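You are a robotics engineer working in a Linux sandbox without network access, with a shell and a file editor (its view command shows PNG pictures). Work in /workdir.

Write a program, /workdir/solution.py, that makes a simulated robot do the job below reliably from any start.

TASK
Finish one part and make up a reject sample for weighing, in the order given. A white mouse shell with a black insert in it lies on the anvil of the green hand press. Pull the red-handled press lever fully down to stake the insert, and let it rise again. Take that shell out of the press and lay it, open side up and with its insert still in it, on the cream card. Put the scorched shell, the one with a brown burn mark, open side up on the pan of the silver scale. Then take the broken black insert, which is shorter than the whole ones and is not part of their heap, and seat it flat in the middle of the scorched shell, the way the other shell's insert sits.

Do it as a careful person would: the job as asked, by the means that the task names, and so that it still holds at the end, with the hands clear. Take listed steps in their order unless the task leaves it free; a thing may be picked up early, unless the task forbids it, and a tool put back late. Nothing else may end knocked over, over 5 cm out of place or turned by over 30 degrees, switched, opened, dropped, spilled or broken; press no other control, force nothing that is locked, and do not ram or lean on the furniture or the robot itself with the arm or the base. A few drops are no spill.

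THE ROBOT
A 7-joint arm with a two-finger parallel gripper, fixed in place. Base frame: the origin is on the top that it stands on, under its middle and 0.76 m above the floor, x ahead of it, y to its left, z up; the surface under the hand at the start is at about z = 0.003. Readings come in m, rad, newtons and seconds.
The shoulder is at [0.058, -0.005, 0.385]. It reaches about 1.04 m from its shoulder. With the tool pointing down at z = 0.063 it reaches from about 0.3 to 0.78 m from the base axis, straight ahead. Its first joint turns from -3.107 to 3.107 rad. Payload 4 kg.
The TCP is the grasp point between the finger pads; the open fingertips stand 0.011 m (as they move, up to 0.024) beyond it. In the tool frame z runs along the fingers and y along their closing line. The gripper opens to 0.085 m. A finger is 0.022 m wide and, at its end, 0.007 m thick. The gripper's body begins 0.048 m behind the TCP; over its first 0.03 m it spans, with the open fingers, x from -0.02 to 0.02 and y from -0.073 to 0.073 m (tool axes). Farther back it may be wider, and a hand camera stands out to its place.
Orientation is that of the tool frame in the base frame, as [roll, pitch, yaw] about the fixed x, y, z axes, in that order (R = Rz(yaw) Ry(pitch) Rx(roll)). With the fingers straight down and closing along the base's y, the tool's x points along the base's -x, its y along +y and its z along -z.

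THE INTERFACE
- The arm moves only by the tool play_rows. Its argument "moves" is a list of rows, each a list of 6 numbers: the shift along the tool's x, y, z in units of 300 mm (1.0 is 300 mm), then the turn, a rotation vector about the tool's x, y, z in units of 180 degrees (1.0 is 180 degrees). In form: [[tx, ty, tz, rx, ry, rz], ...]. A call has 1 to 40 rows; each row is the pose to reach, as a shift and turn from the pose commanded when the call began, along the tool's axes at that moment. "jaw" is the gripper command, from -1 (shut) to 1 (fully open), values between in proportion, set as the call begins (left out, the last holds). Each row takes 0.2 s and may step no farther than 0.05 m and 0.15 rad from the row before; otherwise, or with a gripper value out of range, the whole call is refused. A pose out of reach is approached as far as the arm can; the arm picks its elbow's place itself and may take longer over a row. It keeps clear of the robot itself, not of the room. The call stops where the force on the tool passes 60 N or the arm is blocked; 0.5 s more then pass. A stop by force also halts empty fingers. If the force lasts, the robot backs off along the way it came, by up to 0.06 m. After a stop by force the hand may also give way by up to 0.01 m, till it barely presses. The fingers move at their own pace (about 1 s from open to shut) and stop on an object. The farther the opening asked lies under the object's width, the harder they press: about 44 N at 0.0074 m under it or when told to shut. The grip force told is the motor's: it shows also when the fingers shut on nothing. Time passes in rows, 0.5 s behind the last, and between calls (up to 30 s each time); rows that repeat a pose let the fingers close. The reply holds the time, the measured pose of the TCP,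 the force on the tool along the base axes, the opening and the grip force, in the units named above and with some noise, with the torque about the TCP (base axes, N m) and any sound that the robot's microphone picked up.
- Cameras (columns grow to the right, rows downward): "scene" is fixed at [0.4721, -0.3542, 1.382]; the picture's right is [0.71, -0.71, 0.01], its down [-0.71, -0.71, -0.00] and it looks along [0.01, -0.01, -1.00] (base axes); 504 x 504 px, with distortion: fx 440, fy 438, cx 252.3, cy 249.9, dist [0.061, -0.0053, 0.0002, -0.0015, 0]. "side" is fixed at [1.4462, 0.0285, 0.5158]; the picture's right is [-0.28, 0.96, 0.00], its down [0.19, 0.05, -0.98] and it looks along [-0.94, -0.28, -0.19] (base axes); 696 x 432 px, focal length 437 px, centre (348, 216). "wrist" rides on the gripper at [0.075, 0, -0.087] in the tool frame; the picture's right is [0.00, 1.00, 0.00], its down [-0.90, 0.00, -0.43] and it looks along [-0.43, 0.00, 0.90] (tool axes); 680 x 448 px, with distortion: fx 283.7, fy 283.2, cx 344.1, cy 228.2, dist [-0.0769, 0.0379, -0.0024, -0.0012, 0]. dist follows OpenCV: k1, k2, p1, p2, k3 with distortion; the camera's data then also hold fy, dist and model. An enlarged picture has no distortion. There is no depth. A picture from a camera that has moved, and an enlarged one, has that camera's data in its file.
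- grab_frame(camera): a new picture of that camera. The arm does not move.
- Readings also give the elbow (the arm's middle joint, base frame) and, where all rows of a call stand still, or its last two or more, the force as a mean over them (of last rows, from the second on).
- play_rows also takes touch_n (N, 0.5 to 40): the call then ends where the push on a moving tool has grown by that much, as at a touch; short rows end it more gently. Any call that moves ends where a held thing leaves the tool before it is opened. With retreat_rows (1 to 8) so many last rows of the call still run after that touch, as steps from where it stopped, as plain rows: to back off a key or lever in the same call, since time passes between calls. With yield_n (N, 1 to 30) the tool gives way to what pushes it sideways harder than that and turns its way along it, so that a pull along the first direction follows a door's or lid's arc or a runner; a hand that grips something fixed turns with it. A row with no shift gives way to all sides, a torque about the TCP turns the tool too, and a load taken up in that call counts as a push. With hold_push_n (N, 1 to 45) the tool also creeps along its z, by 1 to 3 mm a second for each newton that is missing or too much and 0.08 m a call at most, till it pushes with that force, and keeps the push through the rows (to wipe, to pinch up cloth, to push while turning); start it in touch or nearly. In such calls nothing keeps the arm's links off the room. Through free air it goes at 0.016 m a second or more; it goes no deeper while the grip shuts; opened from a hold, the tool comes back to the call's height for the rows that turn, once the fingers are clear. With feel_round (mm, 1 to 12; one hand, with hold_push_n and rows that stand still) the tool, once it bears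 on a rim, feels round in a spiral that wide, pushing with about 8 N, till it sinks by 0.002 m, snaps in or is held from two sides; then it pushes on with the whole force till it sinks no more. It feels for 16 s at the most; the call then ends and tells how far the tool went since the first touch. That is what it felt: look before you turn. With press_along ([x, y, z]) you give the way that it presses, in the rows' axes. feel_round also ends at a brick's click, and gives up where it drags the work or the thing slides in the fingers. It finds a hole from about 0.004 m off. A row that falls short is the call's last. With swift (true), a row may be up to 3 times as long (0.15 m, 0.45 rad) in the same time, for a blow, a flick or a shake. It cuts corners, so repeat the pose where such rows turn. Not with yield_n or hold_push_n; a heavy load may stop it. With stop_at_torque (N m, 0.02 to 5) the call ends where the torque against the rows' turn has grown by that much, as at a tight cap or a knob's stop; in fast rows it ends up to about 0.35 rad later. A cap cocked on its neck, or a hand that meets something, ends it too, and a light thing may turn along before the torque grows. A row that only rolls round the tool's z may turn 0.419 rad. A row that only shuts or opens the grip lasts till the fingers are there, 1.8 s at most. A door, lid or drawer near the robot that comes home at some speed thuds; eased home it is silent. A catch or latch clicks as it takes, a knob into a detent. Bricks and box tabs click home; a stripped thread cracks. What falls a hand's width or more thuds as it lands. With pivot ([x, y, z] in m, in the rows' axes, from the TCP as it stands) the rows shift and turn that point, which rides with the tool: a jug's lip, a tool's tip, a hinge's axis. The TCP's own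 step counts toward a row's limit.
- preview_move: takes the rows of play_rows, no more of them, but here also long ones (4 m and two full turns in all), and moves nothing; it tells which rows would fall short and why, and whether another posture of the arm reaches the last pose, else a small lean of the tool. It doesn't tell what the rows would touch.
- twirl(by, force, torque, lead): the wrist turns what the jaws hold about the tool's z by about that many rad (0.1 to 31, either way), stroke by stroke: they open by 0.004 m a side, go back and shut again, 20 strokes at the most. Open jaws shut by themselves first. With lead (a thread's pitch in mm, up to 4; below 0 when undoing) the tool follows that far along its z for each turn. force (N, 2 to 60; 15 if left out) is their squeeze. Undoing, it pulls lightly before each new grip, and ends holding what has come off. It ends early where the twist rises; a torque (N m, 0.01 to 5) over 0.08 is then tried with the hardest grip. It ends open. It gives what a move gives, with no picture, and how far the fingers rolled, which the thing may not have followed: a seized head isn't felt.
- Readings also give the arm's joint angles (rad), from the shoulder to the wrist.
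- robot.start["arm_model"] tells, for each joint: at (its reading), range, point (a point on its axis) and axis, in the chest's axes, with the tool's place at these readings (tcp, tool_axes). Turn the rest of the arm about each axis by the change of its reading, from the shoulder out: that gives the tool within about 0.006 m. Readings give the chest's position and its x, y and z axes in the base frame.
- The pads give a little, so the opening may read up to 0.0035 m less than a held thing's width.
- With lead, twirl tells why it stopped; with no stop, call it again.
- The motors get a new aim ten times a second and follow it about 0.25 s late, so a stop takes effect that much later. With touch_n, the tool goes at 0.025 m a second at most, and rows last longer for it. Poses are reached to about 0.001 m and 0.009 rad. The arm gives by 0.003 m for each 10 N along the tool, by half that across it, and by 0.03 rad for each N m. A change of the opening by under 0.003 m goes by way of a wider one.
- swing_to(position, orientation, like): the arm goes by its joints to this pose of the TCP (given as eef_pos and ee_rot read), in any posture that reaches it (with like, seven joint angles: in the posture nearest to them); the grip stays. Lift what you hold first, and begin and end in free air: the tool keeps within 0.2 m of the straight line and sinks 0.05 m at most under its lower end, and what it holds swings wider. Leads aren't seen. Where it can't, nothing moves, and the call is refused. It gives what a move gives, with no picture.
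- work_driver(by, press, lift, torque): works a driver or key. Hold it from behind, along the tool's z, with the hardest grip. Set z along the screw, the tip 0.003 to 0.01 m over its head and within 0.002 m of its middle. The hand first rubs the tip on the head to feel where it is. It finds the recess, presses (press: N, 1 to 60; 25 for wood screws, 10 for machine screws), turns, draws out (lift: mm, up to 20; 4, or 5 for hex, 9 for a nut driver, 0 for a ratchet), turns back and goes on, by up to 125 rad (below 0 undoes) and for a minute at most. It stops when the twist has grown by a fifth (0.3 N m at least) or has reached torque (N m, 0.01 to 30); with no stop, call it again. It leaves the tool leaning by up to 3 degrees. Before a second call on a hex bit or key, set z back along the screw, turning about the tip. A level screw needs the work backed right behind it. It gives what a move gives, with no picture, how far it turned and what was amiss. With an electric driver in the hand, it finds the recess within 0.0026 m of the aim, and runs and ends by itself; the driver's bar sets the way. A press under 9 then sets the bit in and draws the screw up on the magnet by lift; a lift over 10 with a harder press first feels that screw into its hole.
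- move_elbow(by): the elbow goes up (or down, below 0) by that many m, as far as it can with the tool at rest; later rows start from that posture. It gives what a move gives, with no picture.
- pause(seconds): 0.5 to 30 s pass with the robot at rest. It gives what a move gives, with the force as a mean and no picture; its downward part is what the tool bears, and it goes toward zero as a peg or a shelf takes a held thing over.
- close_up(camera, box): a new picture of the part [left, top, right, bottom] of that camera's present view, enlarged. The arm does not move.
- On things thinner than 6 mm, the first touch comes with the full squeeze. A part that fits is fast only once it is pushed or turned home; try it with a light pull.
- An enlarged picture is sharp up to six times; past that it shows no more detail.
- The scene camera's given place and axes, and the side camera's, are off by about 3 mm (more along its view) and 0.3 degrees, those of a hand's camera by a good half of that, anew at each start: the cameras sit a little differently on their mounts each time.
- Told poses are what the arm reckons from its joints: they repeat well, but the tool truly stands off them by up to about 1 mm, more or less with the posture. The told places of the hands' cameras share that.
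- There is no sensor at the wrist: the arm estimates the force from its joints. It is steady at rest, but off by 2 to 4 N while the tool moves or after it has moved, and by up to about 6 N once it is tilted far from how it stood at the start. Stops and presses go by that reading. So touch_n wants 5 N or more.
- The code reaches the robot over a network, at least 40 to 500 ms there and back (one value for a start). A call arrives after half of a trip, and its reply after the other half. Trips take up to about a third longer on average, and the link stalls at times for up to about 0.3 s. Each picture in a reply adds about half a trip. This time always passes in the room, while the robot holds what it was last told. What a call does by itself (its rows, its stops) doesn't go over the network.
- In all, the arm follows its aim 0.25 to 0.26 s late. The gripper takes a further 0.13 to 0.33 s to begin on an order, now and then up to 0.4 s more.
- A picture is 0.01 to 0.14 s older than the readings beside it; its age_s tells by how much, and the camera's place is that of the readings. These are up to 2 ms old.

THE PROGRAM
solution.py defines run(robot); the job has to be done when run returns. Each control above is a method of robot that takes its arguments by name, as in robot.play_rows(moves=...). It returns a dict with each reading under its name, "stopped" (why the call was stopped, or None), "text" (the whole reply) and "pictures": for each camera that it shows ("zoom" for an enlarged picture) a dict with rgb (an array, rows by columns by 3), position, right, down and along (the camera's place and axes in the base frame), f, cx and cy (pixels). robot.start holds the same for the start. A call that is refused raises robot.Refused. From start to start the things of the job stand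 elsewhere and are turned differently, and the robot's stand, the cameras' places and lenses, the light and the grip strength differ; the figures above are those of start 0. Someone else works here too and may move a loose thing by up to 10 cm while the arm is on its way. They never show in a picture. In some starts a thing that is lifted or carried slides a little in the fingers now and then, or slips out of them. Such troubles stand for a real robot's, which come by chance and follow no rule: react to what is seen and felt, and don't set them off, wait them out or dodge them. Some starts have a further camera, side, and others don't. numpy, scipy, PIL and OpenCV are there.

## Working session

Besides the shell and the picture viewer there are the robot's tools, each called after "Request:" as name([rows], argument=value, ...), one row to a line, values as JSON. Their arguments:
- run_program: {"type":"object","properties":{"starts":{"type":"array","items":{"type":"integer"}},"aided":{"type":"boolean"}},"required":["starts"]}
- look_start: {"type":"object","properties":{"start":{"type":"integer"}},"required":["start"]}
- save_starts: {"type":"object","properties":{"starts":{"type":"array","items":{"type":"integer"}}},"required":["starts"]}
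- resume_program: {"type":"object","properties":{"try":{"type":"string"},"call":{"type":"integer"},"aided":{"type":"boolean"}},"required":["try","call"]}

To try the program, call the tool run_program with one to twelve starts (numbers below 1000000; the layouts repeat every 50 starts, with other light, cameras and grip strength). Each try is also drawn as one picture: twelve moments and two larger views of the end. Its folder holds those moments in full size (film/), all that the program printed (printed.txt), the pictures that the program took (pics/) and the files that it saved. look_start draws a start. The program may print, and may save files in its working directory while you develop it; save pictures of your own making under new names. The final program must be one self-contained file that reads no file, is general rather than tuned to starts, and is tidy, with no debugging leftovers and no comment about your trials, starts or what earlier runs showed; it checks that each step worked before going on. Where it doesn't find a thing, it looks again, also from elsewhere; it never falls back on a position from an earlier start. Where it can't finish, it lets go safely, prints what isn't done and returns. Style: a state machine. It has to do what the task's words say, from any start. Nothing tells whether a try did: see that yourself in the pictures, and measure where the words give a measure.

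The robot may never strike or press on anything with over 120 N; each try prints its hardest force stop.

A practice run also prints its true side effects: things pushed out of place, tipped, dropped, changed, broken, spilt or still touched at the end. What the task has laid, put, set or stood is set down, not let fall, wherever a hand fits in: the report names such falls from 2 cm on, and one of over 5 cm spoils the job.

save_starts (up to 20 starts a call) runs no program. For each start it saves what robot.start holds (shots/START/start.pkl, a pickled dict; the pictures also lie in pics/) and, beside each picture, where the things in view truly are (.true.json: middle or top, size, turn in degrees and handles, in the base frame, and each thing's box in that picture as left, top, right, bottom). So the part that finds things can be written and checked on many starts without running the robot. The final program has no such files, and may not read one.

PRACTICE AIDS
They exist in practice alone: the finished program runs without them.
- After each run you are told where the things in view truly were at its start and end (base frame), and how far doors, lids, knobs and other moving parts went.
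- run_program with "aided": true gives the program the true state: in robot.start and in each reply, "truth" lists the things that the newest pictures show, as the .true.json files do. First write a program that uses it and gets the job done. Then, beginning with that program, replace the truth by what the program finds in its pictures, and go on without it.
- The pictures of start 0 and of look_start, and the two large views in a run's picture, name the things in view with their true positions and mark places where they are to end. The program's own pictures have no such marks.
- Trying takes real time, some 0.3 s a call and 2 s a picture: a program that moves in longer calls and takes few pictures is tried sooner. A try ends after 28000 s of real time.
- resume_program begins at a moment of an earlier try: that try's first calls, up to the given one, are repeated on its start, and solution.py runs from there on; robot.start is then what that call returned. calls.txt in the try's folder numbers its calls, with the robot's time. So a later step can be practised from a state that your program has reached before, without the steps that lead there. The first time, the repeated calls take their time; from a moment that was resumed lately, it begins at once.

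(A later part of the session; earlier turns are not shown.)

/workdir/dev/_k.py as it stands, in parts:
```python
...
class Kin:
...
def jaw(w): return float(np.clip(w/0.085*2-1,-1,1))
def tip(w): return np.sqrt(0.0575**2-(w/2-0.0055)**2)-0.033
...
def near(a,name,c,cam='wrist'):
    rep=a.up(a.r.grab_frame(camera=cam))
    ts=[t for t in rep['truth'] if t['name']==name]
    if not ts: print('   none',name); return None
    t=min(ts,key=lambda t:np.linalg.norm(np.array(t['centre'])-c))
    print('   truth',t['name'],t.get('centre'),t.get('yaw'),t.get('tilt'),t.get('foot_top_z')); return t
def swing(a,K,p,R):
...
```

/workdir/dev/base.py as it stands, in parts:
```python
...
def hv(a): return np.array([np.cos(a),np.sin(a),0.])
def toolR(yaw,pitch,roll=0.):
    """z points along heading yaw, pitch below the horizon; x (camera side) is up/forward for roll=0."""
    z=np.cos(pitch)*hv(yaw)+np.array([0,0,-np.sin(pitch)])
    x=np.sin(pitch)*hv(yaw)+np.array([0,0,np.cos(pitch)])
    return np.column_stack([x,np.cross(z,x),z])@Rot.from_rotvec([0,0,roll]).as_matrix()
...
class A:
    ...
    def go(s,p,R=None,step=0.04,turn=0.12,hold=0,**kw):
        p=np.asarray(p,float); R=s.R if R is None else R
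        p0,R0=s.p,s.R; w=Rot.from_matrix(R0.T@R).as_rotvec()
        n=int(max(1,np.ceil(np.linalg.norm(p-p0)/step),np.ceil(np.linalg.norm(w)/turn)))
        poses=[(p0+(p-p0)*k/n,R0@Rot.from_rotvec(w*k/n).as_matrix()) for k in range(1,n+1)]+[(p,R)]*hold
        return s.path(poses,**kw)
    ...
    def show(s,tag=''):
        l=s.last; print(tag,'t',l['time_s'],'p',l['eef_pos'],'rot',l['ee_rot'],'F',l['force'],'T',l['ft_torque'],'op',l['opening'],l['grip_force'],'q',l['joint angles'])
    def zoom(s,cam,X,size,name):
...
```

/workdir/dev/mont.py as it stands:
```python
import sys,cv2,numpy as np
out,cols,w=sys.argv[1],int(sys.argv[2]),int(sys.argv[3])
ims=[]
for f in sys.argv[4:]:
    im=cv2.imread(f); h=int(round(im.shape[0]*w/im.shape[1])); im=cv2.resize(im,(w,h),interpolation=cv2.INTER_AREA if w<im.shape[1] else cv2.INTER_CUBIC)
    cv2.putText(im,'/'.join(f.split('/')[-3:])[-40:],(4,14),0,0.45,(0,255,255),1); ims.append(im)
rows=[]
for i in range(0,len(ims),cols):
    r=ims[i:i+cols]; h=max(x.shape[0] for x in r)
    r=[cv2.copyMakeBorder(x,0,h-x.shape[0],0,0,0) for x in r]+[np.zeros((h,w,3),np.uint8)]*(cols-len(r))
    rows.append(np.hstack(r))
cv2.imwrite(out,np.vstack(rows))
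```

Request:
run_program(starts=[0], aided=true)

```text
start 0: the program ran to its end; ended at 155 s after 105 calls; force stops 0; side effects: none; picture: runs/008_start0/film.png
truly, at the start (base frame, m): press lever middle [0.606, -0.625, 0.364], turned to -0.0 degrees (shut 0.0, open 110.0); mouse shell middle [0.537, -0.595, 0.129], turned -49.0 degrees; batch card middle [0.354, -0.452, 0.003], turned -45.0 degrees; scorched mouse shell middle [0.609, -0.157, 0.014], turned -81.0 degrees; bench scale pan top [0.494, -0.298, 0.021], turned -45.0 degrees; broken button insert middle [0.554, 0.066, 0.002], turned -88.0 degrees; mouse shell seat top [0.609, -0.157, 0.002], turned -81.0 degrees
truly, at the end (base frame, m): press lever middle [0.591, -0.63, 0.364], turned to -0.0 degrees (shut 0.0, open 110.0); mouse shell middle [0.53, -0.581, 0.129], turned -64.0 degrees; batch card middle [0.354, -0.452, 0.003], turned -45.0 degrees; scorched mouse shell middle [0.559, -0.136, 0.014], turned -78.0 degrees; bench scale pan top [0.494, -0.298, 0.021], turned -45.0 degrees; broken button insert middle [0.554, 0.066, 0.002], turned -88.0 degrees; mouse shell seat top [0.559, -0.136, 0.002], turned -78.0 degrees; mouse shell middle [0.423, 0.015, 0.014], turned -152.0 degrees; button insert middle [0.39, -0.1, 0.037], turned 37.0 degrees; button insert middle [0.383, -0.098, 0.032], turned 26.0 degrees; button insert middle [0.399, -0.113, 0.013], turned 119.0 degrees; button insert middle [0.37, -0.088, 0.009], turned -81.0 degrees; button insert middle [0.367, -0.094, 0.027], turned -159.0 degrees; button insert middle [0.417, -0.142, 0.02], turned -2.0 degrees; button insert middle [0.331, -0.04, 0.005], turned -31.0 degrees; button insert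 middle [0.37, -0.109, 0.023], turned -62.0 degrees
truly, parts that move: press lever turns from 0 (shut) to 110 (open) degrees: -0 at the start, -0 to -0 on the way, -0 at the end; press ram slides from 0 (shut) to 31 (open) mm: 0 at the start, 0 to 0 on the way, 0 at the end; bench scale tare button slides from 0 (shut) to 2 (open) mm: -0 at the start, -0 to -0 on the way, -0 at the end
3  0.64  0.09  2.13 -0.05 -0.06 -0.09] t 105.0 p [0.5541, 0.0662, 0.1519] rot [3.142, -0.445, 0.033] F [0.7, 1.1, 1.9] T [-0.15, 0.16, 0.06] op 0.0853 0.0 q [0.246, 0.635, 0.11, 2.129, 0.113, -0.061, -0.251]
ins_0 [302, 187, 382, 267] (449, 680, 3) {'position': array([0.5537, 0.0651, 0.1625]), 'right': array([ 4.050e-02, -9.991e-01, -5.000e-04]), 'down': array([-0.9991, -0.0405,  0.0011]), 'along': array([-1.1e-03,  5.0e-04, -1.0e+00]), 'f': 1583.6, 'cx': 351.4, 'cy': 230.8, 'age_s': 0.035}
swing [-0.39  1.37 -0.85  2.5  -0.26 -1.7   0.78] t 113.8 p [0.5542, 0.0657, 0.152] rot [3.135, -1.045, 0.044] F [0.6, 1.3, 3.0] T [-0.17, 0.78, 0.02] op 0.0853 0.0 q [-0.347, 1.319, -0.785, 2.503, -0.26, -1.67, 0.705]
ins_1 [303, 188, 383, 268] (449, 680, 3) {'position': array([0.4632, 0.062 , 0.1346]), 'right': array([ 0.037 , -0.9993, -0.0032]), 'down': array([-0.8233, -0.0287, -0.567 ]), 'along': array([ 0.5664,  0.0236, -0.8238]), 'f': 1583.6, 'cx': 345.8, 'cy': 225.2, 'age_s': 0.049}
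swing [ 0.43  1.05 -0.35  1.65 -1.89 -1.37  0.4 ] t 124.2 p [0.554, 0.0667, 0.1521] rot [3.136, -0.96, -1.178] F [3.3, -0.2, 1.2] T [0.15, 0.44, -0.34] op 0.0853 0.1 q [0.438, 1.049, -0.339, 1.649, -1.89, -1.368, 0.405]
ins_2 [302, 189, 381, 268] (449, 680, 3) {'position': array([0.5233, 0.1387, 0.1421]), 'right': array([-9.268e-01, -3.755e-01, -5.000e-04]), 'down': array([-0.3262,  0.8058, -0.4943]), 'along': array([ 0.186 , -0.4578, -0.8694]), 'f': 1605.5, 'cx': 354.5, 'cy': 222.5, 'age_s': 0.023}
swing [-0.04  0.77 -0.28  1.64  0.28  0.76  1.24] t 140.0 p [0.5542, 0.0659, 0.1516] rot [3.138, -0.002, 1.605] F [-1.0, 1.1, -1.1] T [-0.1, 0.06, 0.09] op 0.0853 0.0 q [-0.051, 0.773, -0.29, 1.649, 0.293, 0.759, 1.232]
ins_3 [305, 186, 384, 266] (449, 680, 3) {'position': array([0.5512, 0.1347, 0.1467]), 'right': array([ 9.994e-01,  3.450e-02, -3.000e-04]), 'down': array([ 0.0312, -0.9003,  0.4343]), 'along': array([ 0.0147, -0.4341, -0.9007]), 'f': 1583.6, 'cx': 337.6, 'cy': 236.5, 'age_s': 0.038}
swing [ 0.37  0.77  0.39  1.66 -0.38  0.79 -1.34] t 152.1 p [0.5537, 0.0659, 0.1518] rot [3.136, 0.001, -1.536] F [0.2, 1.0, -0.1] T [-0.12, 0.03, 0.12] op 0.0853 0.2 q [0.377, 0.773, 0.398, 1.66, -0.391, 0.794, -1.337]
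ins_4 [303, 190, 382, 269] (449, 680, 3) {'position': array([ 0.5553, -0.0044,  0.1472]), 'right': array([-0.9994, -0.0348, -0.0047]), 'down': array([-0.0335,  0.902 ,  0.4303]), 'along': array([-0.0107,  0.4302, -0.9026]), 'f': 1605.5, 'cx': 348.7, 'cy': 216.8, 'age_s': 0.048}
```

```bash
cd /workdir/runs/008_start0; grep "STOP\|swing\|heard" printed.txt | cut -c1-200| sed 's/T \[[^]]*\]//'; python3 /workdir/dev/mont.py /tmp/a.png 3 640 good.png pin_top.png pin_0.png pin_1.png pin_3.png pin_4.png ins_0.png ins_1.png ins_2.png
```

```text
swing [-0.98  0.78 -0.03  2.28  0.09 -0.96  0.02] t 8.9 p [0.4234, -0.4641, 0.2148] rot [3.142, -1.049, -0.859] F [3.0, 0.7, 1.7]  op 0.0853 0.0 q [-0.967, 0.785, -0.021, 2.278, 0
swing [-0.67  0.79 -0.4   1.82  0.2   0.19  0.4 ] t 16.0 p [0.6089, -0.157, 0.1501] rot [3.14, -0.443, 0.156] F [0.5, 0.9, 1.7]  op 0.0853 0.1 q [-0.665, 0.792, -0.398, 1.82, 0.21
swing [-0.59  0.98  0.03  2.17  0.77 -1.07 -0.01] t 26.9 p [0.6091, -0.1572, 0.1496] rot [-3.14, -1.044, 0.157] F [0.2, 0.3, 2.5]  op 0.0853 0.0 q [-0.611, 0.977, 0.005, 2.168, 0.
swing [ 0.12  0.95 -0.04  1.91 -1.41 -0.92  0.35] t 40.9 p [0.6091, -0.1567, 0.1499] rot [3.135, -0.965, -1.056] F [3.8, -0.9, 1.7]  op 0.0853 0.0 q [0.134, 0.955, -0.024, 1.906, -1
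swing [-0.83  1.27 -0.36  0.99 -0.5   1.4   2.23] t 55.9 p [0.6087, -0.1571, 0.1496] rot [-3.134, -0.958, 1.37] F [-3.1, -1.0, 1.7]  op 0.0853 0.0 q [-0.84, 1.279, -0.394, 0.99,
STOP stopped in row 3: the arm was blocked; the commanded pose is now the measured one
STOP stopped in row 2: the arm was blocked; the commanded pose is now the measured one
STOP stopped in row 2: the arm was blocked; the commanded pose is now the measured one
swing [-0.26  0.93 -0.    1.25  0.04  1.05  0.39] t 69.0 p [0.6087, -0.1569, 0.1498] rot [-3.142, 0.084, 0.157] F [-0.2, 1.1, -0.3]  op 0.0853 0.0 q [-0.262, 0.927, 0.0, 1.251, 0
swing [-0.54  0.94 -0.5   1.34  0.49  0.97  1.67] t 79.8 p [0.6091, -0.1565, 0.1499] rot [3.142, -0.001, 1.73] F [-0.5, 1.3, 0.4]  op 0.0853 0.1 q [-0.527, 0.941, -0.478, 1.344, 0.4
swing [-0.18  0.88  0.19  1.36 -0.18  0.91 -1.  ] t 94.6 p [0.6091, -0.1568, 0.1504] rot [-3.141, -0.004, -1.41] F [-0.7, 0.3, 0.0]  op 0.0853 0.1 q [-0.169, 0.88, 0.202, 1.365, 
swing [ 0.23  0.64  0.09  2.13 -0.05 -0.06 -0.09] t 105.0 p [0.5541, 0.0662, 0.1519] rot [3.142, -0.445, 0.033] F [0.7, 1.1, 1.9]  op 0.0853 0.0 q [0.246, 0.635, 0.11, 2.129, 0.11
swing [-0.39  1.37 -0.85  2.5  -0.26 -1.7   0.78] t 113.8 p [0.5542, 0.0657, 0.152] rot [3.135, -1.045, 0.044] F [0.6, 1.3, 3.0]  op 0.0853 0.0 q [-0.347, 1.319, -0.785, 2.503, -0
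swing [ 0.43  1.05 -0.35  1.65 -1.89 -1.37  0.4 ] t 124.2 p [0.554, 0.0667, 0.1521] rot [3.136, -0.96, -1.178] F [3.3, -0.2, 1.2]  op 0.0853 0.1 q [0.438, 1.049, -0.339, 1.649, -1
swing [-0.04  0.77 -0.28  1.64  0.28  0.76  1.24] t 140.0 p [0.5542, 0.0659, 0.1516] rot [3.138, -0.002, 1.605] F [-1.0, 1.1, -1.1]  op 0.0853 0.0 q [-0.051, 0.773, -0.29, 1.649, 0
swing [ 0.37  0.77  0.39  1.66 -0.38  0.79 -1.34] t 152.1 p [0.5537, 0.0659, 0.1518] rot [3.136, 0.001, -1.536] F [0.2, 1.0, -0.1]  op 0.0853 0.2 q [0.377, 0.773, 0.398, 1.66, -0.
```

View /tmp/a.png

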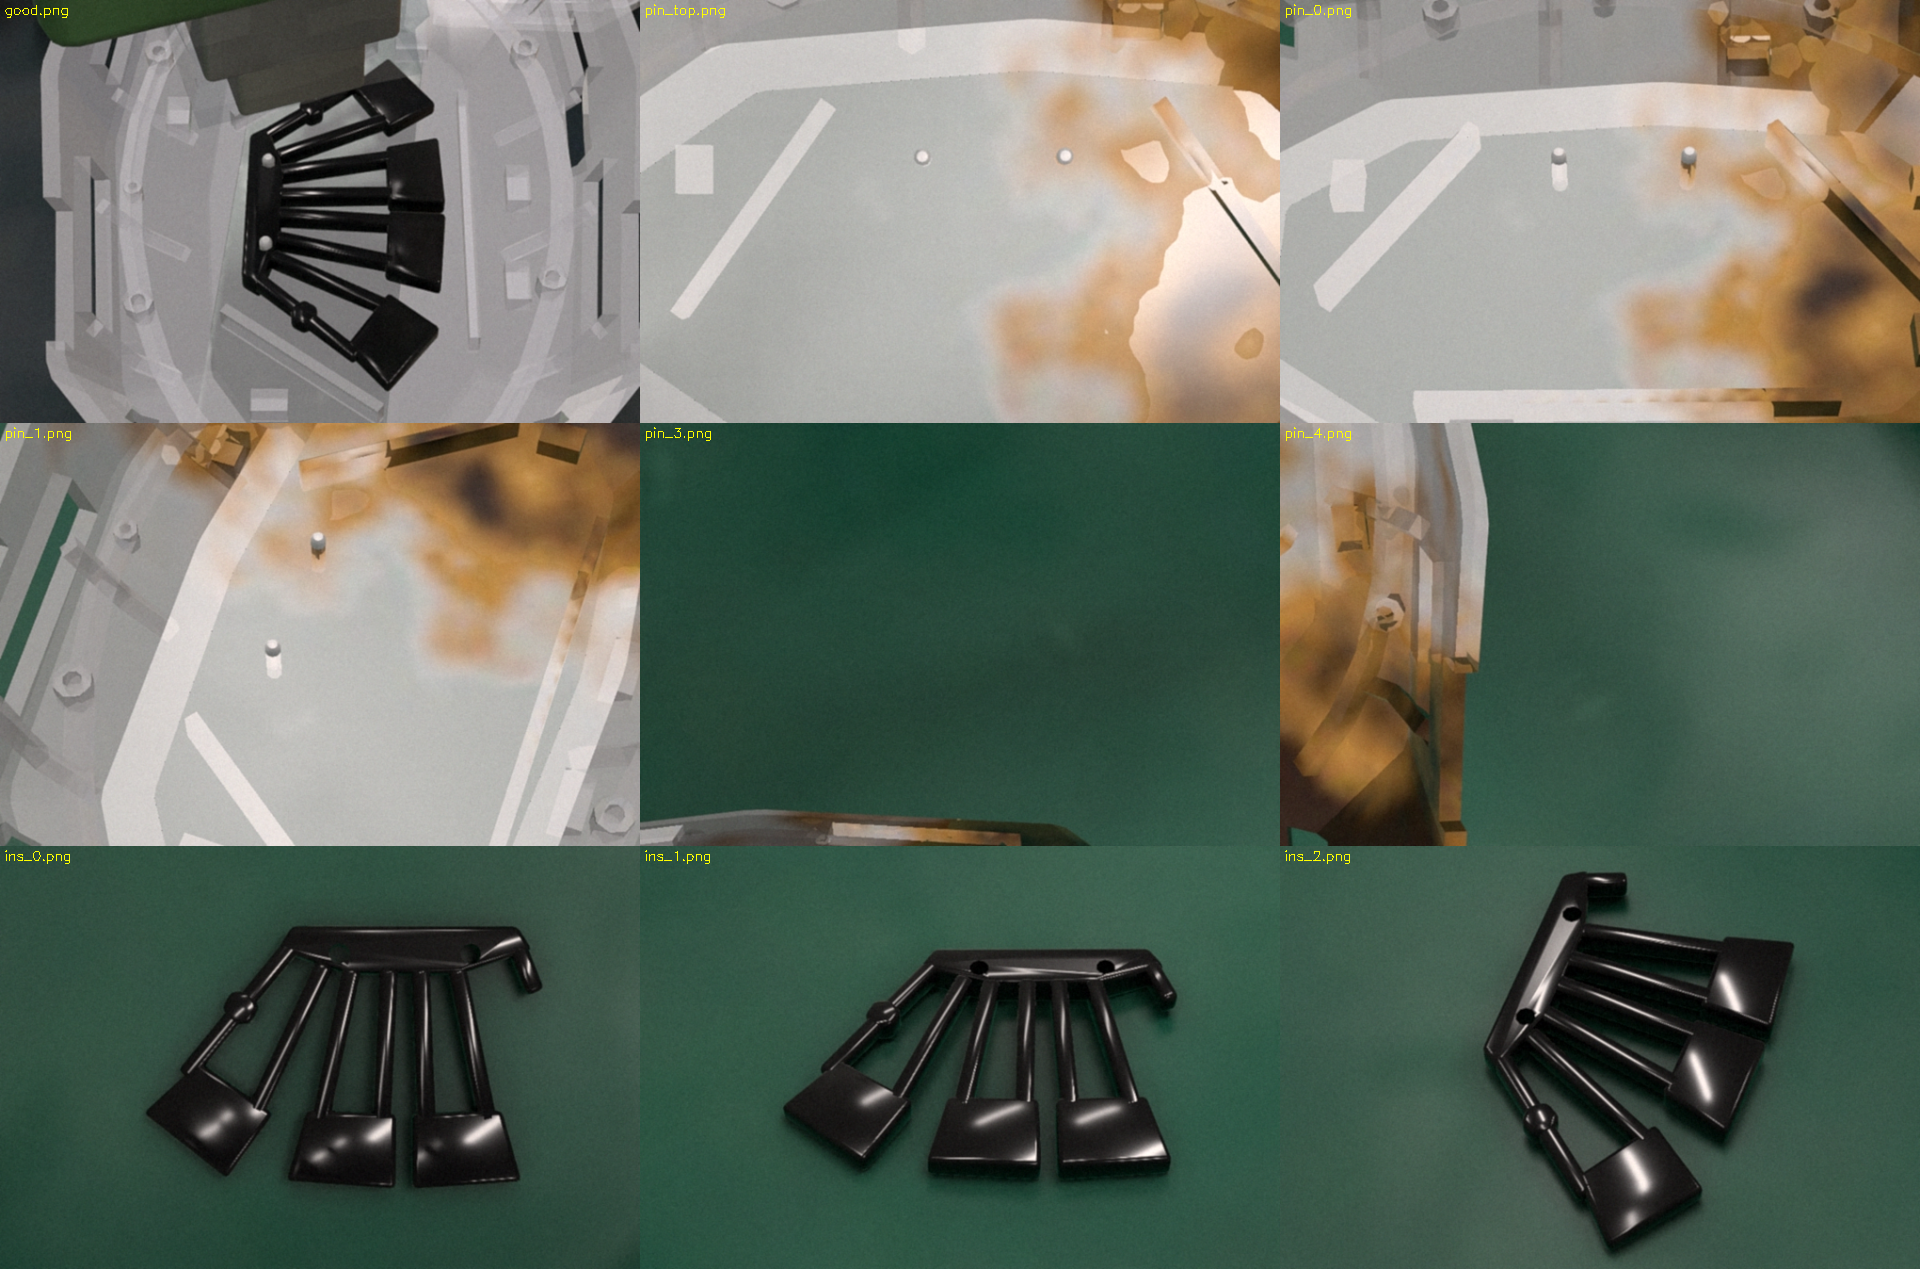

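View /workdir/runs/008_start0/film.png

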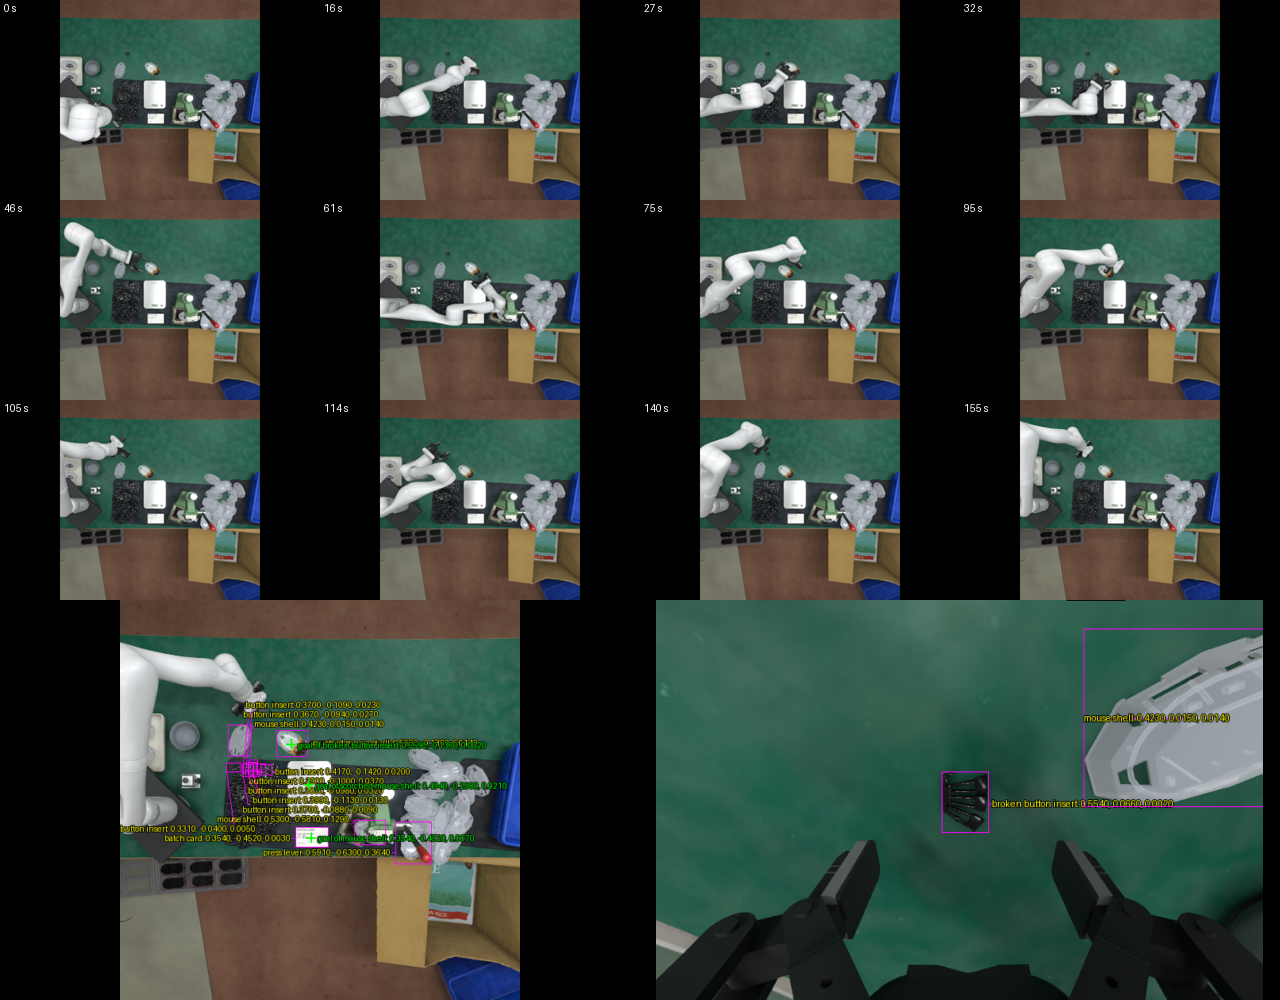

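```bash
cd /workdir; cat > dev/e7.py <<'E'
def run(robot):
    a=A(robot); T=a.truth; K=Kin(robot.start)
    sc=np.array(T['scorched mouse shell']['centre']); scy=np.radians(T['scorched mouse shell']['yaw']); sc[2]=0
    ins=np.array(T['broken button insert']['centre']); iy=np.radians(T['broken button insert']['yaw'])
    R=toolR(iy,np.pi/2)
    swing(a,K,ins+[0,0,0.15],R)
    p=ins*[1,1,0]+[0,0,tip(0.038)]+hv(iy)*0.0063
    a.go(p+[0,0,0.012],R,jaw=jaw(0.038)); a.go(p+[0,0,0.012],R)
    a.go(p-[0,0,0.005],R,step=0.002,touch_n=5); a.show('touch')
    a.go([*p[:2],a.p[2]+0.0012],R); a.show()
    a.go(a.p,R,jaw=jaw(0.02),hold=5); a.show('shut'); near(a,'broken button insert',ins)
    z0=a.p[2]
    a.go(a.p+[0,0,0.06],R); a.zoom('wrist',a.p-[0,0,0.022],0.05,'w_hand')
    R2=toolR(scy,np.pi/2)
    a.go([sc[0],sc[1],z0+0.06],R2,step=0.02); a.go([sc[0],sc[1],z0+0.02],R2); a.show(); near(a,'broken button insert',ins)
    a.zoom('wrist',sc+[0,0,0.01],0.07,'w_hover')
    ex,ey=hv(scy),hv(scy+np.pi/2)
    def loc(p): return np.round(np.array([(p-sc)@ex,(p-sc)@ey,p[2]-z0])*1000,1)
    for k,(dx,dy) in enumerate([(-3,0),(-2,0),(-1,0),(0,0),(1,0),(2,0),(3,0),(0,-2),(0,-1),(0,1),(0,2),(-1,1),(1,1),(-1,-1),(1,-1)]):
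        t=sc+ex*dx/1000+ey*dy/1000+[0,0,z0+0.010]
        tr=[]
        a.go([*a.p[:2],t[2]],R2,step=0.004)
        for i in range(3):
            a.go(t,R2); tr.append(loc(a.p))
        a.go(t-[0,0,0.010],R2,step=0.001,touch_n=5)
        print((dx,dy),*tr,'->',loc(a.p),a.last['force'],a.last['opening'])
        a.zoom('wrist',a.p-[0,0,0.022],0.06,'t%02d'%k)
E
cat dev/base.py dev/_k.py dev/e7.py > solution.py
```

```text
(no output)
```

Request:
run_program(starts=[0], aided=true)

```text
start 0: the program ran to its end; ended at 115 s after 120 calls; force stops 0; side effects: short insert is still touched; picture: runs/009_start0/film.png
truly, at the start (base frame, m): press lever middle [0.606, -0.625, 0.364], turned to -0.0 degrees (shut 0.0, open 110.0); mouse shell middle [0.537, -0.595, 0.129], turned -49.0 degrees; batch card middle [0.354, -0.452, 0.003], turned -45.0 degrees; scorched mouse shell middle [0.609, -0.157, 0.014], turned -81.0 degrees; bench scale pan top [0.494, -0.298, 0.021], turned -45.0 degrees; broken button insert middle [0.554, 0.066, 0.002], turned -88.0 degrees; mouse shell seat top [0.609, -0.157, 0.002], turned -81.0 degrees
truly, at the end (base frame, m): press lever middle [0.606, -0.625, 0.364], turned to -0.0 degrees (shut 0.0, open 110.0); mouse shell middle [0.537, -0.595, 0.129], turned -49.0 degrees; batch card middle [0.354, -0.452, 0.003], turned -45.0 degrees; scorched mouse shell middle [0.607, -0.158, 0.014], turned -81.0 degrees; bench scale pan top [0.494, -0.298, 0.021], turned -45.0 degrees; broken button insert middle [0.608, -0.152, 0.009], turned -81.0 degrees; mouse shell seat top [0.607, -0.158, 0.002], turned -81.0 degrees; button insert middle [0.44, -0.159, 0.008], turned -137.0 degrees; button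 insert middle [0.435, -0.169, 0.011], turned 46.0 degrees; button insert middle [0.417, -0.142, 0.02], turned -2.0 degrees; button insert middle [0.416, -0.154, 0.005], turned 43.0 degrees; button insert middle [0.412, -0.181, 0.016], turned -156.0 degrees; button insert middle [0.412, -0.142, 0.015], turned -79.0 degrees; bench scale middle [0.481, -0.311, 0.012], turned -45.0 degrees; button insert middle [0.398, -0.195, 0.01], turned 80.0 degrees; button insert middle [0.399, -0.113, 0.013], turned 119.0 degrees
truly, parts that move: press lever turns from 0 (shut) to 110 (open) degrees: -0 at the start, -0 to -0 on the way, -0 at the end
 [0.3 1.6 9.2] [-0.6  2.8 10.4] -> [-0.3  2.2  7.2] [-1.1, 0.1, 0.8] 0.0276
t10 [277, 208, 407, 337] (449, 680, 3) {'position': array([ 0.6222, -0.231 ,  0.119 ]), 'right': array([-0.9883, -0.152 ,  0.0032]), 'down': array([-0.136 ,  0.8931,  0.4289]), 'along': array([-0.068 ,  0.4235, -0.9033]), 'f': 970.6, 'cx': 346.8, 'cy': 69.2, 'age_s': 0.044}
STOP stopped in row 7: the force on the tool changed by as much as was asked; the commanded pose now lies on the row's line, as far along as the tool got
(-1, 1) [-1.4  0.9 10.6] [-1.4  0.9 10.5] [-0.6  1.2  8.9] -> [-0.8  1.4  7.4] [-0.3, 0.2, 1.4] 0.0276
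t11 [277, 208, 407, 338] (449, 680, 3) {'position': array([ 0.6217, -0.2306,  0.1188]), 'right': array([-0.987 , -0.1606,  0.0032]), 'down': array([-0.1437,  0.8919,  0.4286]), 'along': array([-0.0717,  0.4226, -0.9035]), 'f': 963.1, 'cx': 346.8, 'cy': 68.7, 'age_s': 0.018}
STOP stopped in row 8: the force on the tool changed by as much as was asked; the commanded pose now lies on the row's line, as far along as the tool got
(1, 1) [0.7 0.9 9.6] [ 1.   0.4 10.2] [ 1.   1.7 10.3] -> [1.4 1.8 7.1] [-0.7, -0.8, 1.3] 0.0276
t12 [277, 208, 407, 337] (449, 680, 3) {'position': array([ 0.6222, -0.2327,  0.1187]), 'right': array([-9.876e-01, -1.571e-01,  5.000e-04]), 'down': array([-0.1416,  0.8914,  0.4305]), 'along': array([-0.0681,  0.4251, -0.9026]), 'f': 970.6, 'cx': 346.8, 'cy': 69.2, 'age_s': 0.043}
STOP stopped in row 6: the force on the tool changed by as much as was asked; the commanded pose now lies on the row's line, as far along as the tool got
(-1, -1) [-1.3 -1.2  9.1] [-1.1 -0.9 10.4] [-1.2 -1.  10.3] -> [-0.2 -1.3  7.1] [-0.7, 0.1, 1.8] 0.0276
t13 [276, 209, 406, 338] (449, 680, 3) {'position': array([ 0.6185, -0.232 ,  0.1186]), 'right': array([-9.876e-01, -1.569e-01,  3.000e-04]), 'down': array([-0.1415,  0.8915,  0.4302]), 'along': array([-0.0677,  0.4248, -0.9028]), 'f': 970.6, 'cx': 350.3, 'cy': 65.7, 'age_s': 0.033}
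STOP stopped in row 7: the force on the tool changed by as much as was asked; the commanded pose now lies on the row's line, as far along as the tool got
(1, -1) [ 0.8 -1.   8.8] [ 0.7 -0.8 11.2] [ 1.6 -2.   9.8] -> [ 1.5 -0.4  7. ] [0.6, 0.4, 0.8] 0.0276
t14 [277, 208, 406, 337] (449, 680, 3) {'position': array([ 0.6196, -0.2332,  0.1187]), 'right': array([-9.876e-01, -1.574e-01, -6.000e-04]), 'down': array([-0.1423,  0.8914,  0.4303]), 'along': array([-0.0672,  0.425 , -0.9026]), 'f': 971.2, 'cx': 348.7, 'cy': 69.3, 'age_s': 0.037}
```

```bash
cd /workdir/runs/009_start0; grep -v "^w_\|^t[01]\|^STOP stopped in row [0-9]*: the force" printed.txt | cut -c1-230 | sed 's/T \[[^]]*\]//; s/ q \[.*//' | head -64; python3 /workdir/dev/mont.py /tmp/a.png 4 480 w_hand.png w_hover.png t00.png t01.png t02.png t03.png t04.png t05.png t07.png t08.png t09.png t10.png
```

```text
swing [ 0.37  0.77  0.39  1.66 -0.38  0.79 -1.34] t 3.8 p [0.5543, 0.0666, 0.1517] rot [3.136, 0.0, -1.534] F [0.1, 0.5, 1.3]  op 0.0853 0.0
touch t 9.0 p [0.5546, 0.0593, 0.0227] rot [-3.14, -0.002, -1.536] F [-0.9, 0.8, 0.3]  op 0.0384 0.1
 t 9.8 p [0.5539, 0.0601, 0.0237] rot [3.138, 0.005, -1.536] F [-1.2, 0.5, 0.2]  op 0.0384 0.1
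shut t 11.7 p [0.5538, 0.0602, 0.0239] rot [-3.14, -0.002, -1.534] F [0.0, 0.4, 0.4]  op 0.0276 33.7
   truth broken button insert [0.554, 0.067, 0.002] -88.0 0 [0.0, 0.004]
 t 17.9 p [0.6086, -0.1567, 0.0448] rot [3.14, -0.002, -1.417] F [-0.9, 1.4, 0.3]  op 0.0276 34.5
   truth broken button insert [0.608, -0.15, 0.023] -81.0 0 [0.021, 0.025]
(-3, 0) [-3.1 -0.  10.2] [-3.2  0.2  9.3] [-3.   0.2 10.2] -> [-2.7  0.2  7.3] [-0.2, 0.8, 1.2] 0.0276
(-2, 0) [-1.6 -0.   9.5] [-2.1  0.  10.5] [-2.1 -0.1 10.4] -> [-2.   0.7  7.1] [-1.1, -1.0, 0.9] 0.0276
(-1, 0) [-0.8 -0.1  9. ] [-1.8  0.4 10.5] [-0.8 -0.8 10.2] -> [-0.5 -0.4  4.8] [-0.5, 0.2, 2.3] 0.0276
(0, 0) [-0.2  0.3  9.7] [ 0.   0.  10.4] [ 0.1 -0.3  9.8] -> [0.  0.3 4.9] [-0.2, 0.9, 2.2] 0.0276
(1, 0) [1.5 0.4 9.8] [ 0.8 -0.5  9.8] [ 0.7 -0.3  9.8] -> [0.8 0.2 4.7] [-0.5, 0.4, 1.6] 0.0276
(2, 0) [ 2.4 -0.4 10.3] [1.5 1.  9.8] [2.2 0.3 9.8] -> [ 1.3 -1.2  4.6] [-1.1, 0.5, 2.3] 0.0276
(3, 0) [ 3.  -0.7  9.4] [ 2.3  0.5 10.7] [ 3.3 -0.1 10.1] -> [3.8 0.1 7. ] [-1.3, 0.8, 1.1] 0.0276
(0, -2) [-0.3 -2.2 10. ] [-0.  -1.9 10. ] [-0.1 -2.1 10.4] -> [ 0.4 -1.7  7. ] [0.5, 1.1, 1.0] 0.0276
(0, -1) [-0.5 -1.  10. ] [-0.5 -0.9  9.9] [ 0.1 -1.5 10.1] -> [ 1.4 -1.2  7.3] [0.5, -0.2, 1.1] 0.0276
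(0, 1) [-0.3  1.2 10.2] [0.1 0.9 9.8] [0.  0.7 9.8] -> [0.2 2.2 7.3] [-0.5, 0.4, 1.9] 0.0276
(0, 2) [ 0.2  1.8 10.7] [0.3 1.6 9.2] [-0.6  2.8 10.4] -> [-0.3  2.2  7.2] [-1.1, 0.1, 0.8] 0.0276
(-1, 1) [-1.4  0.9 10.6] [-1.4  0.9 10.5] [-0.6  1.2  8.9] -> [-0.8  1.4  7.4] [-0.3, 0.2, 1.4] 0.0276
(1, 1) [0.7 0.9 9.6] [ 1.   0.4 10.2] [ 1.   1.7 10.3] -> [1.4 1.8 7.1] [-0.7, -0.8, 1.3] 0.0276
(-1, -1) [-1.3 -1.2  9.1] [-1.1 -0.9 10.4] [-1.2 -1.  10.3] -> [-0.2 -1.3  7.1] [-0.7, 0.1, 1.8] 0.0276
(1, -1) [ 0.8 -1.   8.8] [ 0.7 -0.8 11.2] [ 1.6 -2.   9.8] -> [ 1.5 -0.4  7. ] [0.6, 0.4, 0.8] 0.0276
```

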